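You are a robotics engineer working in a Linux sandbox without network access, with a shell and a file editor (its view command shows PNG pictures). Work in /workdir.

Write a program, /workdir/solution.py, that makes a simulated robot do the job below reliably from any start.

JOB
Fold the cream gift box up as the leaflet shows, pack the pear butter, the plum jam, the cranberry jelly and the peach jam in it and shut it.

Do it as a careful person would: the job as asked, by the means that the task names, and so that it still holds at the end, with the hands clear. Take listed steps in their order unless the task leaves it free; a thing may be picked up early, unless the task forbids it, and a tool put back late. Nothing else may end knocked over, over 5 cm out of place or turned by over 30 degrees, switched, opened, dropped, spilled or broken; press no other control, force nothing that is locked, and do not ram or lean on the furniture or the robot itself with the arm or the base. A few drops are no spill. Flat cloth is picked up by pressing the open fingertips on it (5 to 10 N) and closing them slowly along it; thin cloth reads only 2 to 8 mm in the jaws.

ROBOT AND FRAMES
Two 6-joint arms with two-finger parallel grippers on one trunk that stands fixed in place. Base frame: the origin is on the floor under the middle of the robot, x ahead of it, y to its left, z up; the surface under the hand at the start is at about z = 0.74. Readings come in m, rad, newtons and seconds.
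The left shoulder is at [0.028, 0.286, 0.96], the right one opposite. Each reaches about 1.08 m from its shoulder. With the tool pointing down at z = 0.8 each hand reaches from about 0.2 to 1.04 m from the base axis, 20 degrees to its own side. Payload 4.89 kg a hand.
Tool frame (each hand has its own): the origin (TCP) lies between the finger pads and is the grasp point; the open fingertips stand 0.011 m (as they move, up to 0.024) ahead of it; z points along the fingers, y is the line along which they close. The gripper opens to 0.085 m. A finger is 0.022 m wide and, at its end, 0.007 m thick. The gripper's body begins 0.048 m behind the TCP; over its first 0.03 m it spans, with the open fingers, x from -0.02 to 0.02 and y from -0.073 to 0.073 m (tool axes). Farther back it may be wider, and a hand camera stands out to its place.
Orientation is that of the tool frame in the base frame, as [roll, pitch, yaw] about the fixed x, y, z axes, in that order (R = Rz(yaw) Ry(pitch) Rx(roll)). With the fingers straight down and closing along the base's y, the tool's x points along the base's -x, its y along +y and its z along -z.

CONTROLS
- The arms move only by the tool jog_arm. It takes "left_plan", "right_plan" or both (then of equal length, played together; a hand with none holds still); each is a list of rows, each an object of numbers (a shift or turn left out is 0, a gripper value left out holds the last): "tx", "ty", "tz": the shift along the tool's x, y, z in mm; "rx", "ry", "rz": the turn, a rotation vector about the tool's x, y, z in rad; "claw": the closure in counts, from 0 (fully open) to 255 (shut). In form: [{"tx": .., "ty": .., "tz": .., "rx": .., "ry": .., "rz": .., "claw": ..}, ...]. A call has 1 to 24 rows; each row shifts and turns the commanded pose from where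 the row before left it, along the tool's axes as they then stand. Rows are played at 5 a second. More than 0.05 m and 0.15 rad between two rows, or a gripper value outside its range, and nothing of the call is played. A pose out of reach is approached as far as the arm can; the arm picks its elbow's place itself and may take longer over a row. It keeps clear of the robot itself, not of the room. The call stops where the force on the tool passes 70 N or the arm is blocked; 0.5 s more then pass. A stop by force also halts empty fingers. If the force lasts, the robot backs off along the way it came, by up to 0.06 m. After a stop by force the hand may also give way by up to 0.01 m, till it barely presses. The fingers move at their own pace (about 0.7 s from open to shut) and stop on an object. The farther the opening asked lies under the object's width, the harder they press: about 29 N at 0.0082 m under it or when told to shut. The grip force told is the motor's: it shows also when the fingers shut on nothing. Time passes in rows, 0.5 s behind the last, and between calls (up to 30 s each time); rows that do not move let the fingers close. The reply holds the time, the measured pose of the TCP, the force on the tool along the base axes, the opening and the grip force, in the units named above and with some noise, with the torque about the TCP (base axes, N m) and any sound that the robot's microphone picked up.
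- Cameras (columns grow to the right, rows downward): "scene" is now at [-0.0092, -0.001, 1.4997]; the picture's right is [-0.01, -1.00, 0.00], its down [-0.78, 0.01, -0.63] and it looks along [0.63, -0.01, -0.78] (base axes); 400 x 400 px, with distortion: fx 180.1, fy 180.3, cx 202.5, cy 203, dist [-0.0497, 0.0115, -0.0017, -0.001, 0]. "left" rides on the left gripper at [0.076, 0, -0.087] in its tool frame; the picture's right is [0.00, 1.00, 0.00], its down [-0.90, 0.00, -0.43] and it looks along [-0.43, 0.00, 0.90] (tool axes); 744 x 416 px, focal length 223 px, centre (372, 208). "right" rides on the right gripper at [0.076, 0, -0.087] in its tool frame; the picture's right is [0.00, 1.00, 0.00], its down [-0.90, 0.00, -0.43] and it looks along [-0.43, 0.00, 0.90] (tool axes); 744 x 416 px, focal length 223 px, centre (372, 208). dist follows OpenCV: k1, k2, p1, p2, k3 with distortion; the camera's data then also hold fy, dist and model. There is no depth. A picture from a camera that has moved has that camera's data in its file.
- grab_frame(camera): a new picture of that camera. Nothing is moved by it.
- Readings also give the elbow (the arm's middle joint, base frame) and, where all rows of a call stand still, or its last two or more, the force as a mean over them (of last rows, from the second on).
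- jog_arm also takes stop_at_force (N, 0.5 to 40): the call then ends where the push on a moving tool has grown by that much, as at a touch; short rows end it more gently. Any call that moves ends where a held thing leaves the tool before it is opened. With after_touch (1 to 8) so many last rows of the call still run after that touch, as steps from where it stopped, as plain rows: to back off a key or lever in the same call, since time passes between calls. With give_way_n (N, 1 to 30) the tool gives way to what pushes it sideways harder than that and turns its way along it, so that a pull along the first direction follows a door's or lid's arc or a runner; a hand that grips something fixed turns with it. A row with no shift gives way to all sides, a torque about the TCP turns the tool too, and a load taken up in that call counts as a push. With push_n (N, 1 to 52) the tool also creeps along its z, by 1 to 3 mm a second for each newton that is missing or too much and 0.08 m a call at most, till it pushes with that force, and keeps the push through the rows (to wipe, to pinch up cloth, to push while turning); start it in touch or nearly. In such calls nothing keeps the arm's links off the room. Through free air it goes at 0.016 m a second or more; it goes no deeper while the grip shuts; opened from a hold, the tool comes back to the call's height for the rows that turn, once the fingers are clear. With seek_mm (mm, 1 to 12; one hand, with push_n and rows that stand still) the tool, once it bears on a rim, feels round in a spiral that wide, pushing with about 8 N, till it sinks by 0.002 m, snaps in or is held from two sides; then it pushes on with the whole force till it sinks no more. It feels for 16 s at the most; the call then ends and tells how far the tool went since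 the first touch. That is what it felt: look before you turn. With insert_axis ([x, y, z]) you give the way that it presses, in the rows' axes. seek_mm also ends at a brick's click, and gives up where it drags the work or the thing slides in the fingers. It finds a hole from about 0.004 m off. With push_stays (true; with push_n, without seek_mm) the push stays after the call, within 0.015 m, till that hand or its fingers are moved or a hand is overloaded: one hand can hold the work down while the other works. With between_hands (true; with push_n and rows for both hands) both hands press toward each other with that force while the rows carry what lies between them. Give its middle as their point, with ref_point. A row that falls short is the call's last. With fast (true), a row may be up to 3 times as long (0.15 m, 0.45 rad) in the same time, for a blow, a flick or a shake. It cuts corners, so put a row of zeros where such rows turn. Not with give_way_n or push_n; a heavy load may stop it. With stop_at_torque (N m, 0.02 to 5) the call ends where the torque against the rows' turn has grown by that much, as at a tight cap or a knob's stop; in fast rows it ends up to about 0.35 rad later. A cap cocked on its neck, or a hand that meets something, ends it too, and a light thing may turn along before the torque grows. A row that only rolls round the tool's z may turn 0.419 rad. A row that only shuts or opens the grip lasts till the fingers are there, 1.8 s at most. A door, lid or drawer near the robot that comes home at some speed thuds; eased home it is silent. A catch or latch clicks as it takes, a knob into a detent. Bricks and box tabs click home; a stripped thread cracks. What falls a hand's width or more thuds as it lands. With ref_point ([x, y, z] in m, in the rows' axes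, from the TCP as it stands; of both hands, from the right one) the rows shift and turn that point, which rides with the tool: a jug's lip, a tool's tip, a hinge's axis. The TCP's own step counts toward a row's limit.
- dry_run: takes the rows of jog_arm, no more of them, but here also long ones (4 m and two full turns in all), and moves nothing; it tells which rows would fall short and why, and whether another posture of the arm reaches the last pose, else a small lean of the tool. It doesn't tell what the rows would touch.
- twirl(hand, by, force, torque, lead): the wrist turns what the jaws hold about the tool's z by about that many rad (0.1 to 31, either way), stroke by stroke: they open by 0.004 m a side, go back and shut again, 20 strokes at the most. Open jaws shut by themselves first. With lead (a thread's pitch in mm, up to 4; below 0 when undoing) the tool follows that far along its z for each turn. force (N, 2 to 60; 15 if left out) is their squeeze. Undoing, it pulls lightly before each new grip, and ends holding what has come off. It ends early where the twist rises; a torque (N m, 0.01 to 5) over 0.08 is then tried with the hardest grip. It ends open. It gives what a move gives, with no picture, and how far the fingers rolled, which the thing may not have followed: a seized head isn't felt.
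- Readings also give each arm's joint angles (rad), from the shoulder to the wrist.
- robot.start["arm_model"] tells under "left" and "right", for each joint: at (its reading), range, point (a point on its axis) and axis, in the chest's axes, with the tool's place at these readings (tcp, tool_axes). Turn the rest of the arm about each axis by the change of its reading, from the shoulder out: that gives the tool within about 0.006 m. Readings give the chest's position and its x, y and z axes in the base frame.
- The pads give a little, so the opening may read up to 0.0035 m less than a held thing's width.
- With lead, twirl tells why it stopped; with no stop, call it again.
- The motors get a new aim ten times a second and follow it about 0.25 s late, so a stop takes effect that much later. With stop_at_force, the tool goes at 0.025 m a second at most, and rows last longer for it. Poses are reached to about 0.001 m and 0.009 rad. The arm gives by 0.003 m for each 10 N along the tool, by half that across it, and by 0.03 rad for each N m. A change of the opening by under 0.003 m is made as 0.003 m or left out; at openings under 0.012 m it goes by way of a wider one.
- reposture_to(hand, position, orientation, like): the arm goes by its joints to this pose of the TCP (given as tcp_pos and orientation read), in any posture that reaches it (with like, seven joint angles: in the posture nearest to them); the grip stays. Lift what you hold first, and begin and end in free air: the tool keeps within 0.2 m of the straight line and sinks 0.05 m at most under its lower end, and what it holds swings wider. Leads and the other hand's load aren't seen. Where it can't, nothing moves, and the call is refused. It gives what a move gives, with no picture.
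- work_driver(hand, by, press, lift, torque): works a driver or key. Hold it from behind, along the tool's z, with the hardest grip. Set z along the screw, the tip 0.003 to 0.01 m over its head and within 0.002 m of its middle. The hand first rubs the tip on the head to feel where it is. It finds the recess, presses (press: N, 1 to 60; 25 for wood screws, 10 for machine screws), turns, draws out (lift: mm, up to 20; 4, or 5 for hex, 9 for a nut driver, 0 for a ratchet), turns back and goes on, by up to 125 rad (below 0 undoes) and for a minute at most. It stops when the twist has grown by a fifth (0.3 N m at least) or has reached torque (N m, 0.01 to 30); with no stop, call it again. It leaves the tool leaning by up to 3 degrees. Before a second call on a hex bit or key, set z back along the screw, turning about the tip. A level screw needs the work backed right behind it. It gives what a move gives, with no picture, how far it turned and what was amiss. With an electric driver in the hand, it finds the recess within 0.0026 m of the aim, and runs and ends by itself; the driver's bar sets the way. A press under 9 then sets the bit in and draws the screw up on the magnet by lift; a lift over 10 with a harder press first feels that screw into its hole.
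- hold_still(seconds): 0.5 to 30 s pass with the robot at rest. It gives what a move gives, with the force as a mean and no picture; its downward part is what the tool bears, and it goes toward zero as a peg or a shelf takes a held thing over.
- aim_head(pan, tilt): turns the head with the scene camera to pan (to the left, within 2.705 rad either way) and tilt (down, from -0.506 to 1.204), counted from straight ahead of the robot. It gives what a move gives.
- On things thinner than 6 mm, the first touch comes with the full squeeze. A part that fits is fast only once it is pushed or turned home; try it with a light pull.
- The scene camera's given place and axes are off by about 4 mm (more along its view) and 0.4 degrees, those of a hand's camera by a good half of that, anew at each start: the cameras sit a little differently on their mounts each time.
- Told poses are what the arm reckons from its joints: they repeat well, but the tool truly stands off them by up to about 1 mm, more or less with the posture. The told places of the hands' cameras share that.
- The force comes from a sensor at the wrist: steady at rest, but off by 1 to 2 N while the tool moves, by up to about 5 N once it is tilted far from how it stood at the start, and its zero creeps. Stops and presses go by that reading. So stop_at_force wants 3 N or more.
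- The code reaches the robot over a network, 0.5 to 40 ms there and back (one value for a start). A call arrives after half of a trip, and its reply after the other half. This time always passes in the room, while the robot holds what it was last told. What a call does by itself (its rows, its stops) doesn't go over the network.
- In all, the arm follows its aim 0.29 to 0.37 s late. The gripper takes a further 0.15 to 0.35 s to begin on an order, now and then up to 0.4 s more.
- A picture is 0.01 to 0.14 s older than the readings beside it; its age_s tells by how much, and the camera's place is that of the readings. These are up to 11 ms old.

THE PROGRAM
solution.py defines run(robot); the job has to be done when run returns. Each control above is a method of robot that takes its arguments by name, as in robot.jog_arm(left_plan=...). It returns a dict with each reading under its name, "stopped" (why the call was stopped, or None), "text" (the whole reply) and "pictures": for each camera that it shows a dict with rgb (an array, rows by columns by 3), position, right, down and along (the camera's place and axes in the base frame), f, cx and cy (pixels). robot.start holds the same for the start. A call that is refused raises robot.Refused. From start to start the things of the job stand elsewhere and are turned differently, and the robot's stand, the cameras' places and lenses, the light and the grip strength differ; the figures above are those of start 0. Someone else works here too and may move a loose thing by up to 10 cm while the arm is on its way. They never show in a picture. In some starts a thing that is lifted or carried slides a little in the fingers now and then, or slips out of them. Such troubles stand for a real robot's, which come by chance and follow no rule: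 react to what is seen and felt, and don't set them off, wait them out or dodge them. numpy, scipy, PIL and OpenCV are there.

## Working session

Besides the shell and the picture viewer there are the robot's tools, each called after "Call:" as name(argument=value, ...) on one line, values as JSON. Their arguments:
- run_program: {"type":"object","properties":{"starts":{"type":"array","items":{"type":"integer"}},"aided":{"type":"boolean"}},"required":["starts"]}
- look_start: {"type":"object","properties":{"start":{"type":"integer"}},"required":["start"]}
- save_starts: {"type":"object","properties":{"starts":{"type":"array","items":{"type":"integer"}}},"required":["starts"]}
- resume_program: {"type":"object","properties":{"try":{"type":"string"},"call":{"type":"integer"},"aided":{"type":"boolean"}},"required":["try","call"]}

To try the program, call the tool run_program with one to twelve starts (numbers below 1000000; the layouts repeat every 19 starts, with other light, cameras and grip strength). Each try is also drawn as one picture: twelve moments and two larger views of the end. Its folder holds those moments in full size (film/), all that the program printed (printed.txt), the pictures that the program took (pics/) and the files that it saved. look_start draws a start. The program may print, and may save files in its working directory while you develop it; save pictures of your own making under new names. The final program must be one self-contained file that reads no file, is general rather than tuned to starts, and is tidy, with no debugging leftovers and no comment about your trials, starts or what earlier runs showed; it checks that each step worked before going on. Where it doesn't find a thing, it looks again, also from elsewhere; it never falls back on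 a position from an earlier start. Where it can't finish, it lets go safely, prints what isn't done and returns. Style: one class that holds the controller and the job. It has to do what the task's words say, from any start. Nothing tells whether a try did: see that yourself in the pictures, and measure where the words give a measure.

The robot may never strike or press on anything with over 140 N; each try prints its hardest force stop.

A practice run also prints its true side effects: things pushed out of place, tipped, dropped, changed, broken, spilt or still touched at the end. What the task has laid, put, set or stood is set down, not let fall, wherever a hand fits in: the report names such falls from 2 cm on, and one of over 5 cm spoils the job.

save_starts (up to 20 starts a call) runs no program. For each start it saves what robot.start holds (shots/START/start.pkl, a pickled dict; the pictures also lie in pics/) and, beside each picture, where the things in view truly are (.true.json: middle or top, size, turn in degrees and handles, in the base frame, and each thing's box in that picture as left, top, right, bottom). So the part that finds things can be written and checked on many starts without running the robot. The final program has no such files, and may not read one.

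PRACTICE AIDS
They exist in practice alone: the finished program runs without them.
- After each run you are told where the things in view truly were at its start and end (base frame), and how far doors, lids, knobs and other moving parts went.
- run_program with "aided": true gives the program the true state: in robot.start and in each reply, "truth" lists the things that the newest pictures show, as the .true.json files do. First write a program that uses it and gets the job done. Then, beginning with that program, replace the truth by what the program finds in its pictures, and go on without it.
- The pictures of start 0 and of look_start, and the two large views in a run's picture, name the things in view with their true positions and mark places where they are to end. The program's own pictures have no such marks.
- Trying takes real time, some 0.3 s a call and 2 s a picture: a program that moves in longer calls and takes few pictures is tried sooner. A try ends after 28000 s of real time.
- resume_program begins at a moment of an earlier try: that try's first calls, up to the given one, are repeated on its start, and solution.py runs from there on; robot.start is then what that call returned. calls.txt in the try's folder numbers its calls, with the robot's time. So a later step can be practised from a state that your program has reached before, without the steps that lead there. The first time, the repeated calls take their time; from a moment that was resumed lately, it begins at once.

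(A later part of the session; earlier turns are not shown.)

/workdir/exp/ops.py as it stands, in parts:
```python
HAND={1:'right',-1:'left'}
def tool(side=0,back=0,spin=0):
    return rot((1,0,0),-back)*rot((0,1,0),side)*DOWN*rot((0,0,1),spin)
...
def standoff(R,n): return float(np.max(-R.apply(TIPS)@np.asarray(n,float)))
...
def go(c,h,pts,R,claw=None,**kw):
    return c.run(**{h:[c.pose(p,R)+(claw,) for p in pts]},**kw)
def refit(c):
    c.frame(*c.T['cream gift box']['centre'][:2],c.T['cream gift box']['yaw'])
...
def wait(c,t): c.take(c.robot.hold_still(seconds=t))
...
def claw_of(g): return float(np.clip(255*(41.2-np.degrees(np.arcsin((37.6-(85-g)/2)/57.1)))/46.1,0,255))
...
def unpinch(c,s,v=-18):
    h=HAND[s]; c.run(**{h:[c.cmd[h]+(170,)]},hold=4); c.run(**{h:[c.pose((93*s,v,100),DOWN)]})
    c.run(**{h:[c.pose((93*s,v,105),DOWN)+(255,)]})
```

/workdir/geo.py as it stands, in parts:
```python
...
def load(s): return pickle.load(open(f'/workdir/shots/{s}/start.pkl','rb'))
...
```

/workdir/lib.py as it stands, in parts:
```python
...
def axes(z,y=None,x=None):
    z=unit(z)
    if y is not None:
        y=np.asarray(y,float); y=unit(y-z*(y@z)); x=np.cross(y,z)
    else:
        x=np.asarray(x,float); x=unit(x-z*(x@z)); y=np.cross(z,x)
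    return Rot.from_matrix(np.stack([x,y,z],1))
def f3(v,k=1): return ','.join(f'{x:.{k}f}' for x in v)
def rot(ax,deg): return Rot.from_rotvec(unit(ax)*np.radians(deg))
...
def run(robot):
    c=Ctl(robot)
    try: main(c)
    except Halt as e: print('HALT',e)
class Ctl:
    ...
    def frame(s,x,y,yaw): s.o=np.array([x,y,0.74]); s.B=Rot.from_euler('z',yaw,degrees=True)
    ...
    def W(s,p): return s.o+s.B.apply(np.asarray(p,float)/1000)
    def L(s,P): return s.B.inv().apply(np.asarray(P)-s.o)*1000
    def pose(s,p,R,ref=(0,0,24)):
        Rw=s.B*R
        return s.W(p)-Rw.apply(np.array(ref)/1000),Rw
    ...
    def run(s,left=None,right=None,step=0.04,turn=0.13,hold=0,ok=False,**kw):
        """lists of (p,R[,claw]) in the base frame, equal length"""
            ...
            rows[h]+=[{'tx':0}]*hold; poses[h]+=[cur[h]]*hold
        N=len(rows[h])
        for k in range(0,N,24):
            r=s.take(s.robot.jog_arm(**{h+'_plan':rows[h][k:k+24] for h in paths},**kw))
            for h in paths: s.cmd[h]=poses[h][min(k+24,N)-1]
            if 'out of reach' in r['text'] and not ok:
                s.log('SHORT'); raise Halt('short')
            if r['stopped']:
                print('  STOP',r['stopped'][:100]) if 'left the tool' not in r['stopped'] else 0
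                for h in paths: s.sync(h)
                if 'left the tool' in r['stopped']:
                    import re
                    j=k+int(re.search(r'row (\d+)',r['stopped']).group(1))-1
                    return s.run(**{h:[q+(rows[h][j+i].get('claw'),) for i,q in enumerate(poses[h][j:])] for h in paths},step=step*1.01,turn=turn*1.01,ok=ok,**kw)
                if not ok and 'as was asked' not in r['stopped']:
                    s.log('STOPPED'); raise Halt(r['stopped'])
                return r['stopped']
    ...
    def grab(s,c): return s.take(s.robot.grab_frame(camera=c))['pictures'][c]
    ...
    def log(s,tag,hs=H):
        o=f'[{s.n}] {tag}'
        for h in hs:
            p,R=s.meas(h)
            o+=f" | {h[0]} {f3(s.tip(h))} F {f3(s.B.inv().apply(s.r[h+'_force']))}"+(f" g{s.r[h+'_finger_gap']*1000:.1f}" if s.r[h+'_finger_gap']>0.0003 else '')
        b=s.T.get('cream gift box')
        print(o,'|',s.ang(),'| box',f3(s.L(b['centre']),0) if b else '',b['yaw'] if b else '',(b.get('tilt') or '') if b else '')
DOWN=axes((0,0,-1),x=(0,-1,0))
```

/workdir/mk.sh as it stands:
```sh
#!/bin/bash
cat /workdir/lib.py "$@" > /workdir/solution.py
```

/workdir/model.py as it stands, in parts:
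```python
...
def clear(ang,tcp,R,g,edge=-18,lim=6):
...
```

View /workdir/view/a.png

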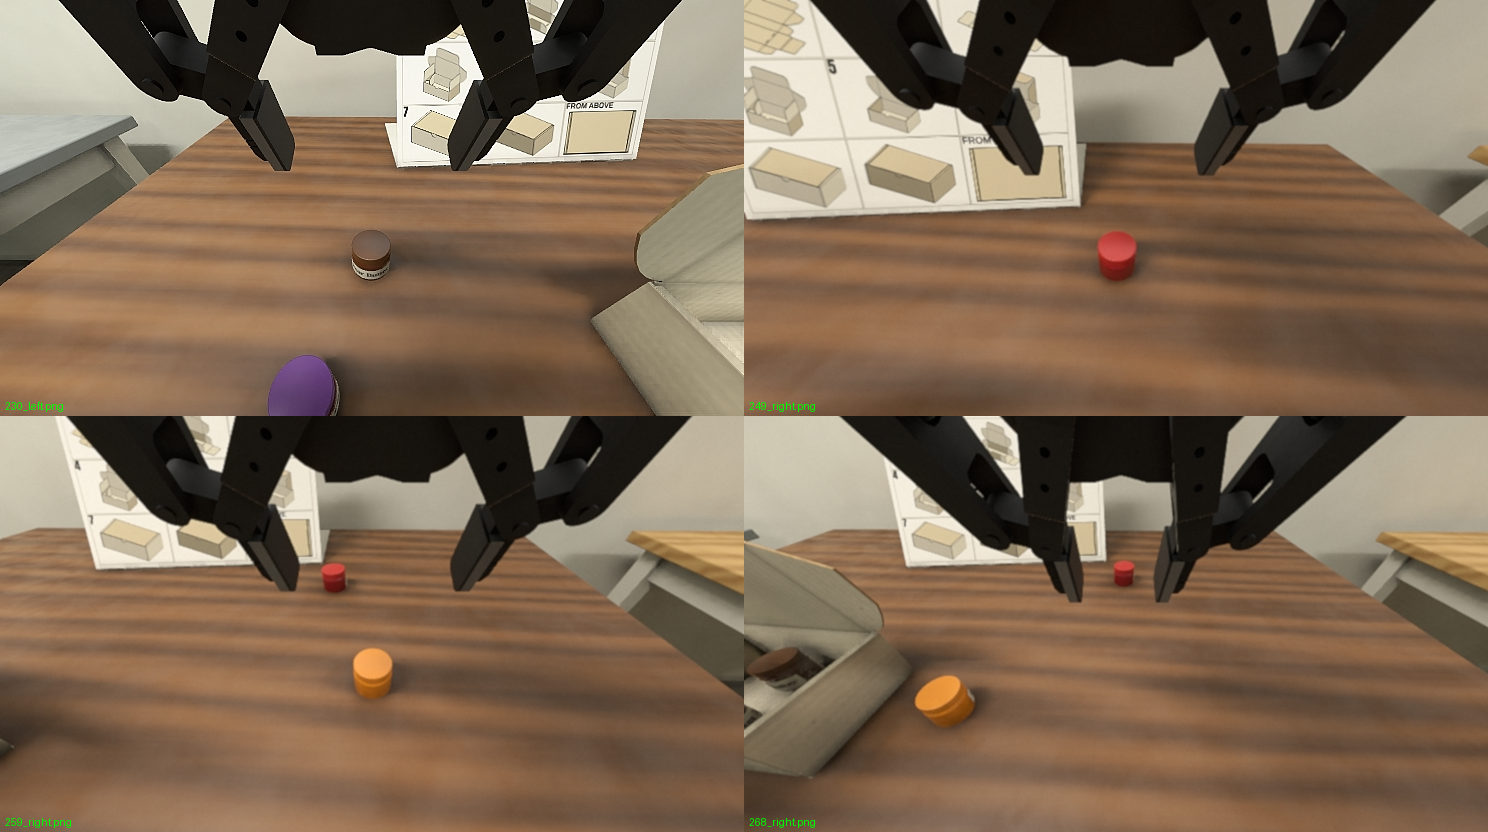

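```bash
cd /workdir; wc -l runs/027_start9/calls.txt; sed -n 1,3p runs/027_start9/calls.txt | cut -c1-200; grep -n "" runs/027_start9/calls.txt | sed -n '205,225p' | cut -c1-250; head -c 1500 runs/027_start9/printed.txt
```

```text
236 runs/027_start9/calls.txt
1 2.2 s jog_arm
2 2.2 s grab_frame
3 4.3 s jog_arm
205:205 431.7 s jog_arm
206:206 433.4 s jog_arm
207:207 435.8 s jog_arm
208:208 438.7 s jog_arm
209:209 438.7 s grab_frame
210:210 440.4 s jog_arm
211:211 446.2 s jog_arm
212:212 448.1 s jog_arm
213:213 452.2 s jog_arm
214:214 453.9 s jog_arm
215:215 455.5 s jog_arm
216:216 458.0 s jog_arm
217:217 459.7 s jog_arm
218:218 459.7 s grab_frame
219:219 461.3 s jog_arm
220:220 463.2 s jog_arm
221:221 465.1 s jog_arm
222:222 467.9 s jog_arm
223:223 469.6 s jog_arm
224:224 471.2 s jog_arm
225:225 473.8 s jog_arm
[8] moved | l -202.3,-197.1,170.2 F 0.4,0.1,-0.1 | r 93.4,-18.5,105.3 F 1.0,0.1,-0.7 | bw=89 fw=89 liw=91 low=90 lwt=89 rbe=90 rfe=90 riw=92 row=90 rwt=88 tf=1 | box 0,0,1 -89.0 
[13] pear butter [-0.3  0.   0. ] | l -284.6,101.8,118.6 F -0.7,0.7,-0.7 g37.6 | lbe=90 | box 0,0,1 -89.0 
[15] set | l -28.9,35.5,21.1 F -0.3,0.4,0.0 g37.6 | lfe=90 | box 0,0,1 -89.0 
[22] plum jam [-0.6 -0.3  0.3] | l -324.7,-7.4,118.9 F -0.5,0.4,-1.0 g38.1 |  | box 0,0,1 -89.0 
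[24] set | l -28.7,-9.5,21.0 F -0.7,0.7,-0.4 g38.1 |  | box 0,0,1 -89.0 
[31] cranberry jelly [-0.  -2.   5.5] | r 228.7,221.8,118.4 F 0.6,-1.3,-0.7 g29.3 |  | box 0,0,1 -89.0 
[33] set | r 30.4,35.3,21.5 F 0.7,-0.7,0.3 g28.8 | bw=91 fw=90 l=14 tf=-1 | box -137,-35,1 -108.0 
[40] peach jam [ 0.6 -1.3  0.2] | r 278.1,41.3,118.6 F 0.5,-1.1,-1.6 g38.1 | l=13 | box -137,-35,1 -108.0 
[42] set | r 31.2,-9.0,21.3 F 0.7,-1.2,-0.6 g38.1 | bw=90 l=10 | box -149,-13,1 -94.0 
[45] packed | l -199.3,-20.1,149.0 F -0.7,0.5,0.1 g42.9 | r 201.5,-20.3,149.3 F 0.3,-1.4,-0.6 g42.9 |  | box -149,-13,1 -94.0 
['-168,19,20', '-168,-42,20', '214,240,18', '31,-19,18']
[47] wings held | l -124.0,56.5,143.9 F -0.9,-0.2,0.2 g2.4 | r 125.4,56.8,145.9 F 1.1,0.1,4.5 | llw=1 l=36 rlw=13 | box 2,3,26 -93.0 26
[50] wings in | l -86.4,21.3,145.2 F -1.2,-0.6,4.6 g2.0 | r 85.9,20.0,143.1 F 0.8,0.3,-0.3 | liw=83 llw=93 lwt=96 l=28 riw=83 rlw=36 rwt=97 | box -0,2,16 -93.0 15
[52] tipped | l -88.3,-26.0,91.3 F -1.8,-0.5,2.9 g2.0 | r 87.8,-26.8,91.2 F 1.1,-2.7,-
```

View /workdir/runs/027_start9/film.png

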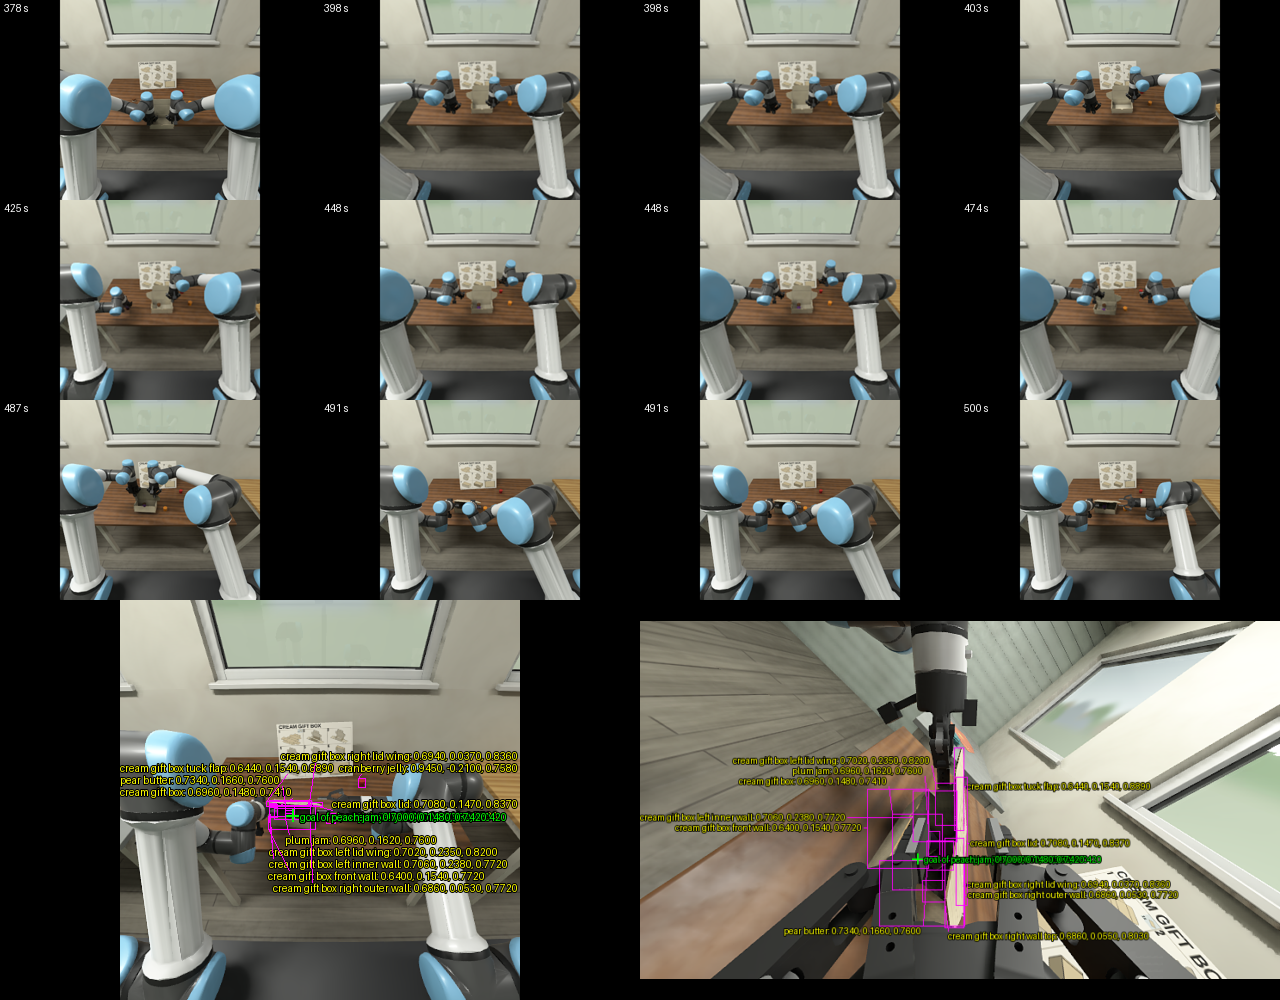

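```bash
cd /workdir; python3 -c "
from geo import *
s=load(9)
print([k for k in s])
import pprint
for h in ('left','right'):
    m=s['arm_model'][h]
    print(h,{k:v for k,v in m.items() if k!='joints'})
    for j in m.get('joints',[]): print(j)
for k in range(19):
    s=load(k); print(k,s['chest position'],s['left_tcp_pos'],s['right_tcp_pos'],s['head pan, tilt'])
"
```

```text
['stopped', 'text', 't', 'left_tcp_pos', 'left_orientation', 'left_force', 'left_moment', 'left_finger_gap', 'left_grip_force', 'left_joint angles', 'left_elbow', 'right_tcp_pos', 'right_orientation', 'right_force', 'right_moment', 'right_finger_gap', 'right_grip_force', 'right_joint angles', 'right_elbow', 'chest position', 'chest axes', 'head pan, tilt', 'pictures', 'arm_model']
left {'at': [0.09495, 0.12549, 0.0, 1.85371, 1.97868, 1.57045, 0.09512], 'range': [[-2.96706, 2.96706], [-1.65806, 1.95477], [0.0, 0.0], [0.03491, 2.86234], [-1.15192, 4.76475], [-2.96706, 2.96706], [-3.05433, 3.05433]], 'point': [[0.06, 0.42, 0.0], [0.0469, 0.2826, 0.0], [0.0469, 0.2826, 0.0], [0.1123, 0.408, 0.4217], [0.4704, 0.3739, 0.266], [0.4584, 0.2475, 0.266], [0.5579, 0.2379, 0.1659]], 'axis': [[0.0, 0.0, -1.0], [0.0948, 0.9955, 0.0], [0.0, 0.0, 0.0], [0.0948, 0.9955, 0.0], [-0.0948, -0.9955, 0.0], [0.9955, -0.0948, -0.0005], [0.0005, 0.0003, 1.0]], 'slides': [False, False, False, False, False, False, False], 'tcp': [0.5578, 0.2379, 0.0239], 'tool_axes': [[-1.0, -0.0002, 0.0005], [-0.0002, 1.0, -0.0003], [-0.0005, -0.0003, -1.0]]}
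right {'at': [0.0089, 0.18466, 0.0, 1.67499, 1.85965, 1.57062, 0.0089], 'range': [[-2.96706, 2.96706], [-1.65806, 1.95477], [0.0, 0.0], [0.03491, 2.86234], [-1.15192, 4.76475], [-2.96706, 2.96706], [-3.05433, 3.05433]], 'point': [[0.06, -0.42, 0.0], [0.0588, -0.282, 0.0], [0.0588, -0.282, 0.0], [0.138, -0.4123, 0.4178], [0.5137, -0.409, 0.3061], [0.5126, -0.282, 0.3061], [0.6126, -0.2811, 0.2061]], 'axis': [[0.0, 0.0, 1.0], [-0.0089, 1.0, 0.0], [0.0, 0.0, 0.0], [-0.0089, 1.0, 0.0], [0.0089, -1.0, 0.0], [-1.0, -0.0089, 0.0001], [-0.0001, 0.0002, -1.0]], 'slides': [False, False, False, False, False, False, False], 'tcp': [0.6126, -0.281, 0.0641], 'tool_axes': [[-1.0, 0.0, 0.0001], [0.0, 1.0, 0.0002], [-0.0001, 0.0002, -1.0]]}
0 [0.0, 0.0001, 0.9598] [0.5345, 0.1694, 1.0259] [0.6636, -0.4043, 1.0487] [-0.014, 0.892]
1 [0.0001, 0.0, 0.96] [0.6914, 0.2632, 1.0331] [0.6101, -0.2448, 1.0565] [0.061, 0.81]
2 [-0.0001, 0.0001, 0.96] [0.5306, 0.181, 1.0464] [0.6271, -0.44, 1.0044] [-0.063, 0.59]
3 [0.0001, 0.0001, 0.9601] [0.6619, 0.3231, 1.0375] [0.4005, -0.6065, 1.0131] [0.03, 0.827]
4 [0.0, 0.0, 0.96] [0.6243, 0.1774, 1.0245] [0.5705, -0.2896, 1.0653] [-0.042, 0.801]
5 [-0.0003, -0.0001, 0.9601] [0.6108, 0.3533, 0.9853] [0.5239, -0.1988, 1.0654] [0.042, 0.817]
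6 [-0.0001, 0.0003, 0.9602] [0.6219, 0.24, 0.9769] [0.5429, -0.1393, 1.0779] [0.049, 0.628]
7 [-0.0001, -0.0, 0.96] [0.5452, 0.1298, 0.9803] [0.5624, -0.3312, 1.0267] [-0.073, 0.62]
8 [-0.0001, 0.0, 0.96] [0.5354, 0.1658, 1.0806] [0.5713, -0.2984, 1.0387] [0.049, 0.59]
9 [-0.0001, -0.0001, 0.96] [0.5579, 0.238, 0.9838] [0.6126, -0.281, 1.0241] [0.002, 0.771]
10 [-0.0001, 0.0001, 0.9599] [0.578, 0.275, 0.9935] [0.5398, -0.1503, 1.0362] [0.124, 0.738]
11 [0.0, 0.0, 0.9601] [0.5301, 0.1813, 1.0805] [0.5649, -0.2747, 0.9746] [-0.002, 0.824]
12 [0.0, -0.0, 0.9601] [0.6883, 0.3818, 0.9752] [0.5601, -0.2148, 1.0632] [0.131, 0.937]
13 [-0.0001, -0.0, 0.96] [0.6739, 0.357, 1.0626] [0.5961, -0.2526, 1.0265] [0.024, 0.614]
14 [0.0, -0.0, 0.9599] [0.6658, 0.3131, 1.0468] [0.6518, -0.2429, 1.0615] [0.141, 0.852]
15 [-0.0001, -0.0001, 0.9599] [0.5437, 0.3038, 1.0213] [0.5873, -0.1951, 1.0434] [0.182, 0.979]
16 [0.0001, 0.0, 0.96] [0.4216, 0.5581, 1.0503] [0.636, -0.3914, 1.0691] [-0.194, 0.768]
17 [0.0002, 0.0001, 0.96] [0.6781, 0.2946, 1.0235] [0.6694, -0.2285, 0.9796] [0.22, 0.693]
18 [0.0, -0.0, 0.9599] [0.6442, 0.282, 1.0808] [0.6196, -0.302, 0.9883] [-0.058, 0.895]
```

```bash
cd /workdir
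cat > exp/ops2.py <<'E'
JARS=[('pear butter',-1,26),('plum jam',-1,-19),('cranberry jelly',1,26),('peach jam',1,-19)]
def slide_back(c,x):
    p,R=c.cmd['right']; d=np.array([x-c.o[0],0,0])
    c.run(right=[(p+d+(0,0,0.001),R)],step=0.01); unp=c.o+d; c.o=unp; unpinch(c,1)
def pack(c,name,s,v):
    h=HAND[s]; R=tool(0,-23); O=(0,0,0)
    for attempt in range(3):
        j=c.L(c.T[name]['centre']); j[2]=40
        side=s*max(240,abs(j[0]))
        c.run(**{h:[c.pose((side,-50,150),R,O)+(0,),c.pose(j+(0,-30,110),R,O)]}); c.grab(h)
        j=c.L(c.T[name]['centre']); j[2]=40
        c.run(**{h:[c.pose(j+(0,-15,45),R,O),c.pose(j,R,O)]},hold=1); c.log('at',[h])
        c.run(**{h:[c.pose(j,R,O)+(255,)]},hold=1); c.log('shut',[h])
        c.run(**{h:[c.pose(j+(0,0,12),R,O)]},hold=3); c.log(f'{name}',[h])
        if abs(c.r[h+'_finger_gap']-0.038)<0.003: break
        c.run(**{h:[c.pose(j+(0,0,12),R,O)+(0,),c.pose(j+(0,-30,110),R,O)]}); c.grab(h)
    q=np.array([29*s,v,42.5])
    c.run(**{h:[c.pose((side,-50,60),R,O),c.pose((190*s,-50,115),R,O),c.pose(q+(0,-20,75),R,O),c.pose(q+(0,0,45),R,O),c.pose(q+(0,0,6),R,O)]})
    c.run(**{h:[c.pose(q,R,O)]},step=0.002,hold=2); c.log('set',[h])
    c.run(**{h:[c.pose(q,R,O)+(claw_of(46),)]},hold=2)
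    c.run(**{h:[c.pose(q+(0,0,45),R,O),c.pose(q+(0,-20,95),R,O),c.pose((240*s,-50,150),R,O)]})
def lid_frame(L):
    return np.array([0,56,63.]),rot((1,0,0),L)
def wing_pose(s,L,a,r=33,h=58,lean=38):
    o,Q=lid_frame(L); S=rot((0,0,1),-a*s)
    R=Q*S*rot((0,1,0),s*lean)*axes((0,0,-1),x=(-s,0,0))
    return o+Q.apply(np.array([88.5*s,0,h])+S.apply((r*s,0,0))),R
def tuck_pose(s,L,T,r=24,u=20):
    o,Q=lid_frame(L); S=rot((1,0,0),T)
    R=Q*S*axes((0,0,-1),x=(s,0,0))
    return o+Q.apply(np.array([u*s,0,110])+S.apply((0,0,r))),R
E
cat > exp/e9.py <<'E'
def main(c):
    c.grab('left'); refit(c)
    go(c,'left',[(-200,-30,170)],DOWN)
    slide_back(c,0.70); c.grab('right'); c.grab('scene'); refit(c); c.log('moved')
    go(c,'right',[(240,-50,150)],tool(0,-23))
    for n,s,v in JARS: pack(c,n,s,v)
    c.grab('right'); c.grab('scene'); c.log('packed'); print([f3(c.L(c.T[n]['centre']),0) for n,_,_ in JARS]); refit(c)
E
sed -i "s/print('  STOP',r\['stopped'\]\[:100\]) if 'left the tool' not in r\['stopped'\] else 0/print('  STOP',r['stopped'][:160])/" lib.py; grep -n "STOP" lib.py; ./mk.sh exp/ops.py exp/ops2.py exp/e9.py
```

```text
72:                print('  STOP',r['stopped'][:160])
79:                    s.log('STOPPED'); raise Halt(r['stopped'])
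```

Call:
resume_program(try="runs/026_start9", call=181, aided=true)

```text
start 9: the program ran to its end; ended at 486 s after 54 calls; force stops 0; side effects: none; picture: runs/028_start9/film.png
truly, at the start (base frame, m): cream gift box middle [0.714, -0.012, 0.741], turned -94.0 degrees; pear butter middle [0.808, 0.287, 0.758], turned -96.0 degrees; cream gift box inside top [0.718, -0.013, 0.742], turned -94.0 degrees; plum jam middle [0.698, 0.325, 0.758], turned 41.0 degrees; cranberry jelly middle [0.938, -0.223, 0.758], turned 78.0 degrees; peach jam middle [0.758, -0.276, 0.758], turned 95.0 degrees; cream gift box left front ear middle [0.636, 0.111, 0.741], turned to -0.0 degrees (shut 90.0, open 0.0); cream gift box left inner wall middle [0.726, 0.18, 0.741], turned to 0.0 degrees (shut 90.0, open 0.0); cream gift box right inner wall middle [0.702, -0.205, 0.741], turned to 0.0 degrees (shut 90.0, open 0.0); cream gift box left wall top middle [0.724, 0.148, 0.741], turned to 0.0 degrees (shut 90.0, open 0.0); cream gift box right wall top middle [0.704, -0.172, 0.741], turned to 0.0 degrees (shut 90.0, open 0.0); cream gift box left outer wall middle [0.722, 0.114, 0.741], turned to -0.0 degrees (shut 90.0, open 0.0); cream gift box right front ear middle [0.621, -0.125, 0.741], turned to -0.0 degrees (shut 90.0, open 0.0); cream gift box right outer wall middle [0.706, -0.139, 0.741], turned to -0.0 degrees (shut 90.0, open 0.0); cream gift box front wall middle [0.627, -0.007, 0.741], turned to 0.0 degrees (shut 90.0, open 0.0); cream gift box right back ear middle [0.792, -0.136, 0.741], turned to 0.0 degrees (shut 90.0, open 0.0)
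truly, at the end (base frame, m): cream gift box middle [0.701, 0.0, 0.741], turned -89.0 degrees; pear butter middle [0.726, 0.028, 0.76], turned -96.0 degrees; cream gift box inside top [0.705, 0.0, 0.742], turned -89.0 degrees; plum jam middle [0.681, 0.029, 0.76], turned 29.0 degrees; cranberry jelly middle [0.728, -0.029, 0.76], turned 73.0 degrees; peach jam middle [0.683, -0.03, 0.76], turned 95.0 degrees; cream gift box left lid wing middle [0.757, 0.111, 0.859], turned to 0.2 degrees (shut 90.0, open 0.0); cream gift box right lid wing middle [0.761, -0.11, 0.859], turned to -0.0 degrees (shut 90.0, open 0.0); cream gift box left wall top middle [0.699, 0.093, 0.803], turned to 88.7 degrees (shut 90.0, open 0.0); cream gift box right wall top middle [0.703, -0.094, 0.803], turned to 88.5 degrees (shut 90.0, open 0.0); cream gift box left outer wall middle [0.699, 0.096, 0.772], turned to 89.6 degrees (shut 90.0, open 0.0); cream gift box right outer wall middle [0.703, -0.096, 0.772], turned to 89.6 degrees (shut 90.0, open 0.0); cream gift box left inner wall middle [0.699, 0.09, 0.773], turned to 90.6 degrees (shut 90.0, open 0.0); cream gift box right inner wall middle [0.703, -0.092, 0.773], turned to 91.9 degrees (shut 90.0, open 0.0); cream gift box left back ear middle [0.731, 0.094, 0.771], turned to 89.5 degrees (shut 90.0, open 0.0); cream gift box right back ear middle [0.734, -0.093, 0.771], turned to 89.5 degrees (shut 90.0, open 0.0)
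truly, parts that move: cream gift box left front ear turns from 90 (shut) to 0 (open) degrees: -0 at the start, -0 to 89.5 on the way, 89.5 at the end; cream gift box left inner wall turns from 90 (shut) to 0 (open) degrees: 0 at the start, 0 to 90.6 on the way, 90.6 at the end; cream gift box right inner wall turns from 90 (shut) to 0 (open) degrees: 0 at the start, 0 to 91.9 on the way, 91.9 at the end; cream gift box left wall top turns from 90 (shut) to 0 (open) degrees: 0 at the start, 0 to 88.7 on the way, 88.7 at the end; cream gift box right wall top turns from 90 (shut) to 0 (open) degrees: 0 at the start, 0 to 88.5 on the way, 88.5 at the end; cream gift box left outer wall turns from 90 (shut) to 0 (open) degrees: -0 at the start, -0 to 89.6 on the way, 89.6 at the end; cream gift box right front ear turns from 90 (shut) to 0 (open) degrees: -0 at the start, -0 to 89.6 on the way, 89.5 at the end; cream gift box right outer wall turns from 90 (shut) to 0 (open) degrees: -0 at the start, -0 to 90 on the way, 89.6 at the end
[8] moved | l -202.3,-197.1,170.2 F 0.4,0.1,-0.1 | r 93.4,-18.5,105.3 F 1.0,0.1,-0.7 | bw=89 fw=89 lbe=90 lfe=90 liw=91 low=90 lwt=89 rbe=90 rfe=90 riw=92 row=90 rwt=88 tf=1 | box 0,0,1 -89.0 
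[12] at | l -284.3,120.9,18.1 F -0.6,0.3,0.5 g85.1 |  | box 0,0,1 -89.0 
[13] shut | l -284.4,121.0,18.1 F -0.8,0.2,0.2 g37.6 |  | box 0,0,1 -89.0 
[14] pear butter | l -284.4,120.9,30.0 F 0.2,0.1,-1.3 g37.6 |  | box 0,0,1 -89.0 
[16] set | l -28.2,34.8,20.9 F -0.9,0.5,-0.4 g37.6 |  | box 0,0,1 -89.0 
[21] at | l -327.5,5.7,19.1 F -0.5,0.6,0.5 g85.1 |  | box 0,0,1 -89.0 
[22] shut | l -327.8,5.7,19.2 F -0.2,0.2,0.6 g37.6 |  | box 0,0,1 -89.0 
[23] plum jam | l -327.9,5.6,30.7 F -0.4,0.3,-1.2 g37.6 |  | box 0,0,1 -89.0 
[25] set | l -29.5,-10.7,21.8 F -0.7,0.2,-0.8 g37.6 |  | box 0,0,1 -89.0 
[30] at | r 225.9,243.4,25.3 F -1.4,-4.1,12.3 g86.9 |  | box 0,0,1 -89.0 
[31] shut | r 227.8,243.1,21.1 F -0.1,-2.3,5.7 g29.7 |  | box 0,0,1 -89.0 
[32] cranberry jelly | r 228.7,243.0,30.1 F 0.5,-1.1,-0.7 g29.7 |  | box 0,0,1 -89.0 
[37] at | r 212.3,249.7,18.5 F 0.3,-1.3,0.1 g85.1 |  | box 0,0,1 -89.0 
[38] shut | r 212.3,249.7,18.6 F 0.3,-1.0,0.4 g38.1 |  | box 0,0,1 -89.0 
[39] cranberry jelly | r 212.3,249.2,30.2 F 0.6,-0.8,-1.4 g38.1 |  | box 0,0,1 -89.0 
[41] set | r 29.4,36.0,21.2 F 0.6,-1.5,-0.2 g38.1 |  | box 0,0,1 -89.0 
[46] at | r 278.0,61.1,19.1 F 0.8,-1.2,0.2 g85.1 |  | box 0,0,1 -89.0 
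[47] shut | r 278.0,61.2,19.1 F 1.0,-1.3,0.4 g38.1 |  | box 0,0,1 -89.0 
[48] peach jam | r 277.5,61.1,31.1 F 0.7,-1.3,-1.0 g38.1 |  | box 0,0,1 -89.0 
[50] set | r 29.9,-9.6,21.5 F 0.4,-0.8,-0.6 g38.1 |  | box 0,0,1 -89.0 
[54] packed | l -240.0,-41.1,128.7 F -0.6,0.4,0.4 g43.6 | r 241.4,-40.3,129.3 F 0.6,-1.1,-0.5 g42.9 |  | box 0,0,1 -89.0 
['-28,25,20', '-29,-19,20', '29,26,20', '30,-19,20']
```

```bash
cd /workdir
cat > arm.py <<'E'
import numpy as np
from scipy.spatial.transform import Rotation as Rot
def ik(h,p,R):
    """elbow up, wrist as at the start; returns dict"""
    s=1 if h=='left' else -1
    B=np.array([0.06,0.42*s,0.96]); z=R.apply((0,0,1)); W=np.array(p)-0.242*z
    d=W-B; r=np.hypot(*d[:2]); th=np.arctan2(d[1],d[0])+s*np.arcsin(0.1333/r)
    f=np.array([np.cos(th),np.sin(th),0]); n=np.array([-np.sin(th),np.cos(th),0])
    a5=np.cross(n,z); sing=np.degrees(np.arcsin(np.linalg.norm(a5))); a5=-a5/np.linalg.norm(a5)
    w1=W-0.0997*a5; a,b=(w1-B)@f,w1[2]-B[2]; D=np.hypot(a,b)
    c=(0.425**2+D*D-0.392**2)/(2*0.425*D); e=np.arctan2(b,a)+np.arccos(np.clip(c,-1,1))
    E=B+0.425*(np.cos(e)*f+np.sin(e)*np.array([0,0,1.]))
    x=R.apply((1,0,0)); q7=np.degrees(np.arctan2(np.cross(-a5,x)@z,-a5@x))
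    return dict(q1=round(-s*np.degrees(th)),sing=round(sing),q7=round(q7),D=round(D,3),W=W.round(3),w1=(w1+s*0.127*n).round(3),E=E.round(2))
E
cat > /tmp/t.py <<'E'
import sys; sys.path.insert(0,'/workdir')
exec(open('lib.py').read()+open('exp/ops.py').read()+open('exp/ops2.py').read())
from model import clear; from arm import ik
np.set_printoptions(precision=3)
class C(Ctl):
    def __init__(s): s.frame(0.70,0,-90)
c=C()
print(ik('left',(0.5578,0.2379,0.984),c.B*DOWN))
box=dict(front=90,back=90,fearR=90,fearL=90,bearR=90,bearL=90,outerR=90,outerL=90,topR=90,topL=90,innerR=90,innerL=90)
def chk(h,ang,p,R,g=0):
    k=ik(h,*c.pose(p,R)); print('  ',h,{a:k[a] for a in ('q1','sing','q7','D','w1')},clear({**box,**ang},p-R.apply((0,0,24)),R,g,edge=-190,lim=8))
for L,T in ((0,0),(-15,50),(-35,110),(0,65)):
    print('tuck',L,T); chk('left',dict(lid=L,tuck=T),*tuck_pose(-1,L,T,u=45),1.6)
for flip in (0,180):
  for L,a in ((0,0),(0,45),(0,94),(20,94),(42,92)):
    print('wing',flip,L,a)
    for s in (1,-1):
        p,R=wing_pose(s,L,a); chk(HAND[s],dict(lid=L,tuck=60,wingL=a,wingR=a),p,R*rot((0,0,1),flip),1.6)
E
python3 /tmp/t.py
```

```text
{'q1': 6, 'sing': 90, 'q7': -6, 'D': np.float64(0.492), 'W': array([0.558, 0.238, 1.226]), 'w1': array([0.471, 0.374, 1.226]), 'E': array([0.11, 0.41, 1.38])}
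tuck 0 0
   left {'q1': 19, 'sing': 90, 'q7': 71, 'D': np.float64(0.722), 'w1': array([0.702, 0.197, 1.203])} finger/tuck -0.0@-54,56,218; link/tuck 5.4@-25,56,230
tuck -15 50
   left {'q1': 22, 'sing': 77, 'q7': 71, 'D': np.float64(0.59), 'w1': array([0.589, 0.194, 1.093])} finger/tuck -0.0@-54,60,204; link/tuck 5.4@-25,51,216
tuck -35 110
   left {'q1': 25, 'sing': 66, 'q7': 83, 'D': np.float64(0.572), 'w1': array([0.568, 0.172, 0.873])} finger/tuck -0.0@-54,70,166; link/tuck 5.4@-25,64,168
tuck 0 65
   left {'q1': 27, 'sing': 65, 'q7': 78, 'D': np.float64(0.511), 'w1': array([0.511, 0.179, 0.947])} finger/tuck -0.0@-54,7,196; link/tuck 5.4@-25,4,197
wing 0 0 0
   right {'q1': 0, 'sing': 52, 'q7': 90, 'D': np.float64(0.607), 'w1': array([ 0.657, -0.412,  1.07 ])} finger/wingR -0.0@137,56,153; link/wingR 3.1@142,56,151
   left {'q1': 0, 'sing': 52, 'q7': -90, 'D': np.float64(0.607), 'w1': array([0.657, 0.412, 1.07 ])} finger/wingL -0.0@-134,56,154; link/wingL 3.1@-142,56,151
wing 0 0 45
   right {'q1': 6, 'sing': 67, 'q7': 147, 'D': np.float64(0.492), 'w1': array([ 0.545, -0.363,  1.019])} finger/wingR -0.0@121,23,154; link/wingR 3.1@126,18,151
   left {'q1': 6, 'sing': 67, 'q7': -147, 'D': np.float64(0.492), 'w1': array([0.545, 0.363, 1.019])} finger/wingL -0.0@-124,20,152; link/wingL 3.1@-126,18,151
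wing 0 0 94
   right {'q1': 22, 'sing': 74, 'q7': -159, 'D': np.float64(0.514), 'w1': array([ 0.532, -0.223,  1.013])} finger/wingR -0.0@85,5,128; link/wingR 3.1@85,3,151
   left {'q1': 22, 'sing': 74, 'q7': 159, 'D': np.float64(0.514), 'w1': array([0.532, 0.223, 1.013])} finger/wingL -0.0@-85,12,119; link/wingL 3.1@-85,3,151
wing 0 20 94
   right {'q1': 25, 'sing': 66, 'q7': -163, 'D': np.float64(0.472), 'w1': array([ 0.482, -0.214,  0.906])} finger/wingR -0.0@85,-14,116; link/wingR 3.1@85,-24,127
   left {'q1': 25, 'sing': 66, 'q7': 163, 'D': np.float64(0.472), 'w1': array([0.482, 0.214, 0.906])} finger/wingL -0.0@-86,-7,116; link/wingL 3.1@-85,-24,127
wing 0 42 92
   right {'q1': 27, 'sing': 62, 'q7': -173, 'D': np.float64(0.501), 'w1': array([ 0.471, -0.204,  0.773])} link/outerR 6.4@96,-48,64; link/topR 6.4@96,-48,64; link/innerR 6.7@90,-49,64; finger/wingR -0.0@87,-42,94; link/wingR 3.1@87,-43,93
   left {'q1': 27, 'sing': 62, 'q7': 173, 'D': np.float64(0.501), 'w1': array([0.471, 0.204, 0.773])} link/outerL 6.4@-96,-48,64; link/topL 6.4@-96,-48,64; link/innerL 6.7@-90,-49,64; finger/wingL -0.0@-87,-42,94; link/wingL 3.1@-87,-43,93
wing 180 0 0
   right {'q1': 0, 'sing': 52, 'q7': -90, 'D': np.float64(0.607), 'w1': array([ 0.657, -0.412,  1.07 ])} finger/wingR -0.0@134,56,154; link/wingR 3.1@142,56,151
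   left {'q1': 0, 'sing': 52, 'q7': 90, 'D': np.float64(0.607), 'w1': array([0.657, 0.412, 1.07 ])} finger/wingL -0.0@-137,56,153; link/wingL 3.1@-142,56,151
wing 180 0 45
   right {'q1': 6, 'sing': 67, 'q7': -33, 'D': np.float64(0.492), 'w1': array([ 0.545, -0.363,  1.019])} finger/wingR -0.0@121,23,154; link/wingR 3.1@126,18,151
   left {'q1': 6, 'sing': 67, 'q7': 33, 'D': np.float64(0.492), 'w1': array([0.545, 0.363, 1.019])} finger/wingL -0.0@-124,20,128; link/wingL 3.1@-126,18,151
wing 180 0 94
   right {'q1': 22, 'sing': 74, 'q7': 21, 'D': np.float64(0.514), 'w1': array([ 0.532, -0.223,  1.013])} finger/wingR -0.0@85,5,128; link/wingR 3.1@85,3,151
   left {'q1': 22, 'sing': 74, 'q7': -21, 'D': np.float64(0.514), 'w1': array([0.532, 0.223, 1.013])} finger/wingL -0.0@-85,12,119; link/wingL 3.1@-85,3,151
wing 180 20 94
   right {'q1': 25, 'sing': 66, 'q7': 17, 'D': np.float64(0.472), 'w1': array([ 0.482, -0.214,  0.906])} finger/wingR -0.0@87,8,115; link/wingR 3.1@85,-24,127
   left {'q1': 25, 'sing': 66, 'q7': -17, 'D': np.float64(0.472), 'w1': array([0.482, 0.214, 0.906])} finger/wingL -0.0@-86,-7,116; link/wingL 3.1@-85,-24,127
wing 180 42 92
   right {'q1': 27, 'sing': 62, 'q7': 7, 'D': np.float64(0.501), 'w1': array([ 0.471, -0.204,  0.773])} link/outerR 6.4@96,-48,64; link/topR 6.4@96,-48,64; link/innerR 6.7@90,-49,64; finger/wingR -0.0@88,-8,93; link/wingR 3.1@87,-43,93; cam/table 7.8@95,-130,-1
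   left {'q1': 27, 'sing': 62, 'q7': -7, 'D': np.float64(0.501), 'w1': array([0.471, 0.204, 0.773])} link/outerL 6.4@-96,-48,64; link/topL 6.4@-96,-48,64; link/innerL 6.7@-90,-49,64; finger/wingL -0.0@-87,-42,94; link/wingL 3.1@-87,-43,93; cam/table 7.8@-95,-130,-1
```

```bash
cd /workdir; python3 - <<'E'
s=open('exp/ops2.py').read()
s=s[:s.index('def wing_pose')]
s+='''def wing_pose(s,L,a,r=34,h=60,lean=33):
    o,Q=lid_frame(L); S=rot((0,0,1),-a*s)
    R=Q*S*rot((0,1,0),s*lean)*axes((0,0,-1),x=(s,0,0))
    return o+Q.apply(np.array([88.5*s,0,h])+S.apply((r*s,0,0))),R
def tuck_pose(s,L,T,r=26,u=45):
    o,Q=lid_frame(L); S=rot((1,0,0),T)
    R=Q*S*axes((0,0,-1),x=(s,0,0))
    return o+Q.apply(np.array([u*s,0,110])+S.apply((0,0,r))),R
def back_off(q,d): return q[0]-q[1].apply((0,0,d)),q[1]
def lid_pose(L,u=-40,h=85):
    t=np.radians(L); n=np.array([0,np.cos(t),np.sin(t)])
    return np.array([u,56-h*np.sin(t),63+h*np.cos(t)])+n*0.8+(0,11,0)*np.array(min(1,(90-L)/15)),DOWN
def flap_pose(L,T,r,u=35):
    o,Q=lid_frame(L); S=Q*rot((1,0,0),T); R=tool(0,-55,90); n=S.apply((0,1,0))
    return o+Q.apply((u,0,110))+S.apply((0,0,r))+n*(standoff(R,n)+0.8),R
def crease_tuck(c):
    RH=tool(0,-25)
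    c.run(right=[c.pose((93,-50,110),RH)+(160,),c.pose((93,-12,28),RH)]); c.run(right=[c.pose((93,-12,28),RH)+(255,)],hold=2)
    P=lambda L,T,d=0: c.pose(*back_off(tuck_pose(-1,L,T),d))
    c.run(left=[c.pose((-200,-50,290),DOWN)+(60,),P(0,0,70),P(0,0)],hold=1); c.grab('left')
    c.run(left=[P(0,0)+(255,)],hold=2); c.log('tuck held')
    c.run(left=[P(-35*T/110,T) for T in range(10,111,10)],hold=10); c.grab('right'); c.log('creased')
    c.run(left=[P(np.interp(T,[60,110],[6,-35]),T) for T in range(100,59,-10)],hold=1); c.log('back')
    c.run(left=[P(6,60)+(170,)],hold=2); c.run(left=[P(6,60,60)]); 
    c.run(right=[c.pose((93,-12,28),RH)+(170,)],hold=2); c.run(right=[c.pose((93,-50,110),RH),c.pose((200,-50,170),RH)]); c.grab('right'); c.log('free')
def wings(c):
    two=lambda f: {HAND[s]:f(s) for s in (1,-1)}
    W=lambda s,L,a,d=0: c.pose(*back_off(wing_pose(s,L,a),d))
    c.run(**two(lambda s:[c.pose((220*s,-40,220),tool(20*s))+(110,),W(s,0,0,80),W(s,0,0)]),hold=1); c.grab('left')
    c.run(**two(lambda s:[W(s,0,0)+(255,)]),hold=2); c.log('wings held')
    c.run(**two(lambda s:[W(s,0,a) for a in (15,30,45,60,75,85,94)]),turn=0.1,hold=3); c.grab('scene'); c.log('wings in')
    c.run(**two(lambda s:[W(s,L,np.interp(L,[15,35],[94,91])) for L in range(5,41,5)]),turn=0.06,hold=3); c.grab('scene'); c.log('tipped')
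    c.run(left=[W(-1,40,91)+(205,)],hold=2); c.run(left=[W(-1,40,91,50),c.pose((-170,-60,200),tool(0,-30))+(255,)])
    p,R=lid_pose(40); c.run(left=[c.pose((-170,10,200),R),c.pose(p+(0,20,50),R),c.pose(p+(0,3,3),R)]); c.grab('left'); c.log('finger')
    c.run(right=[W(1,40,91)+(205,)],hold=2); c.run(right=[W(1,40,91,50)]); c.grab('right'); c.log('off')
def shut(c):
    A=lambda L: c.pose(*lid_pose(L)); B=lambda *a: c.pose(*flap_pose(*a))
    p,R=flap_pose(55,45,38)
    c.run(right=[c.pose((120,-130,170),tool(0,-55))+(255,),c.pose(p+(0,-25,25),R)])
    c.run(left=[A(L) for L in (45,50,55)],step=0.005); c.grab('left'); c.log('lid 55')
    c.run(right=[B(55,T,38) for T in (50,60,70,80,90,100,107,113)],step=0.005,hold=1); c.grab('left'); c.log('tuck in')
    c.run(left=[A(L) for L in (59,63,67)],right=[B(59,112,34),B(63,110,29),B(67,107,24)],step=0.003,hold=1); c.grab('left'); c.log('entered')
    p,R=flap_pose(67,107,24); c.run(right=[c.pose(p+(0,-15,3),R),c.pose(p+(40,-70,40),R)],step=0.01); c.grab('right'); c.log('B off')
    c.run(left=[A(L) for L in (72,78,84,88,90)],step=0.004,hold=3); c.grab('right'); c.log('down')
    wait(c,10); p,R=lid_pose(90); c.run(left=[c.pose(p+(0,0,60),R)],step=0.01); wait(c,5); c.grab('right'); c.grab('left'); c.log('end')
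'''
open('exp/ops2.py','w').write(s)
E
cat > exp/e10.py <<'E'
def main(c):
    c.grab('scene'); refit(c)
    crease_tuck(c); wings(c); shut(c)
E
cat > /tmp/t.py <<'E'
import sys; sys.path.insert(0,'/workdir')
exec(open('lib.py').read()+open('exp/ops.py').read()+open('exp/ops2.py').read())
from model import clear; from arm import ik
np.set_printoptions(precision=3)
class C(Ctl):
    def __init__(s): s.frame(0.70,0,-90)
c=C()
box=dict(front=90,back=90,fearR=90,fearL=90,bearR=90,bearL=90,outerR=90,outerL=90,topR=90,topL=90,innerR=90,innerL=90)
def chk(h,ang,p,R,g=0):
    k=ik(h,*c.pose(p,R)); print('  ',h,[k[a] for a in ('q1','sing','q7')],k['w1'],clear({**box,**ang},p-R.apply((0,0,24)),R,g,edge=-190,lim=8))
for T in (55,70):
  for L,a in ((0,94),(40,91)):
    print('wing',T,L,a); chk('right',dict(lid=L,tuck=T,wingL=a,wingR=a),*wing_pose(1,L,a),1.6)
for L,T,r in ((40,60,0),(55,60,38),(55,113,38),(63,110,29),(67,107,24),(90,90,0)):
    print(L,T); a=dict(lid=L,tuck=T,wingL=90,wingR=90); chk('left',a,*lid_pose(L))
    if r: chk('right',a,*flap_pose(L,T,r))
chk('right',{},np.array((93,-12,28.)),tool(0,-25),6)
E
python3 /tmp/t.py; ./mk.sh exp/ops.py exp/ops2.py exp/e10.py
```

```text
wing 55 0 94
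   right [21, 77, 22] [ 0.543 -0.226  1.036] finger/wingR -0.0@87,29,131; link/wingR 4.9@85,3,151
wing 55 40 91
   right [26, 64, 9] [ 0.464 -0.214  0.811] finger/wingR -0.0@88,-36,106; link/wingR 4.9@88,-42,96
wing 70 0 94
   right [21, 77, 22] [ 0.543 -0.226  1.036] link/tuck -2.7@34,2,193; palm/tuck 1.1@66,2,193; finger/wingR -0.0@87,29,131; link/wingR 4.9@85,3,151
wing 70 40 91
   right [26, 64, 9] [ 0.464 -0.214  0.811] link/tuck -0.4@36,-69,128; palm/tuck 1.8@69,-69,128; finger/wingR -0.0@88,-36,106; link/wingR 4.9@88,-42,96
40 60
   left [20, 90, -20] [0.663 0.193 1.135] finger/lid 0.6@-46,2,127
55 60
   left [20, 90, -20] [0.649 0.194 1.118] finger/lid 0.5@-46,-13,111
   right [33, 64, 110] [ 0.427 -0.176  0.93 ] finger/tuck 0.4@26,-75,107
55 113
   left [20, 90, -20] [0.649 0.194 1.118] finger/lid 0.5@-46,-13,111
   right [31, 65, 109] [ 0.449 -0.176  0.905] finger/tuck 0.4@26,-41,94
63 110
   left [21, 90, -21] [0.643 0.194 1.108] finger/lid 0.5@-46,-19,101
   right [32, 65, 109] [ 0.445 -0.176  0.9  ] finger/tuck 0.4@26,-45,89
67 107
   left [21, 90, -21] [0.641 0.194 1.103] finger/lid 0.4@-46,-21,96
   right [32, 65, 109] [ 0.443 -0.176  0.898] finger/tuck 0.1@42,-47,88
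90 90
   left [21, 90, -21] [0.624 0.194 1.07 ] finger/lid 0.1@-46,-28,63
   right [20, 82, 18] [ 0.533 -0.243  0.969] link/front 4.3@54,-56,63; finger/fearR 2.2@93,-35,57; link/fearR 4.2@93,-47,60; finger/bearR 6.4@93,5,33; finger/outerR -0.3@96,-22,25; link/outerR 1.7@96,-46,55; finger/topR -0.3@90,-23,64; link/topR 1.7@90,-50,64; finger/innerR -0.3@90,-29,43; link/innerR 1.7@90,-47,61
```

```bash
cd /workdir; sed -i 's/(93,-12,28)/(93,-5,32)/g; s/(93,-50,110)/(93,-42,110)/g' exp/ops2.py; ./mk.sh exp/ops.py exp/ops2.py exp/e10.py
```

```text
(no output)
```

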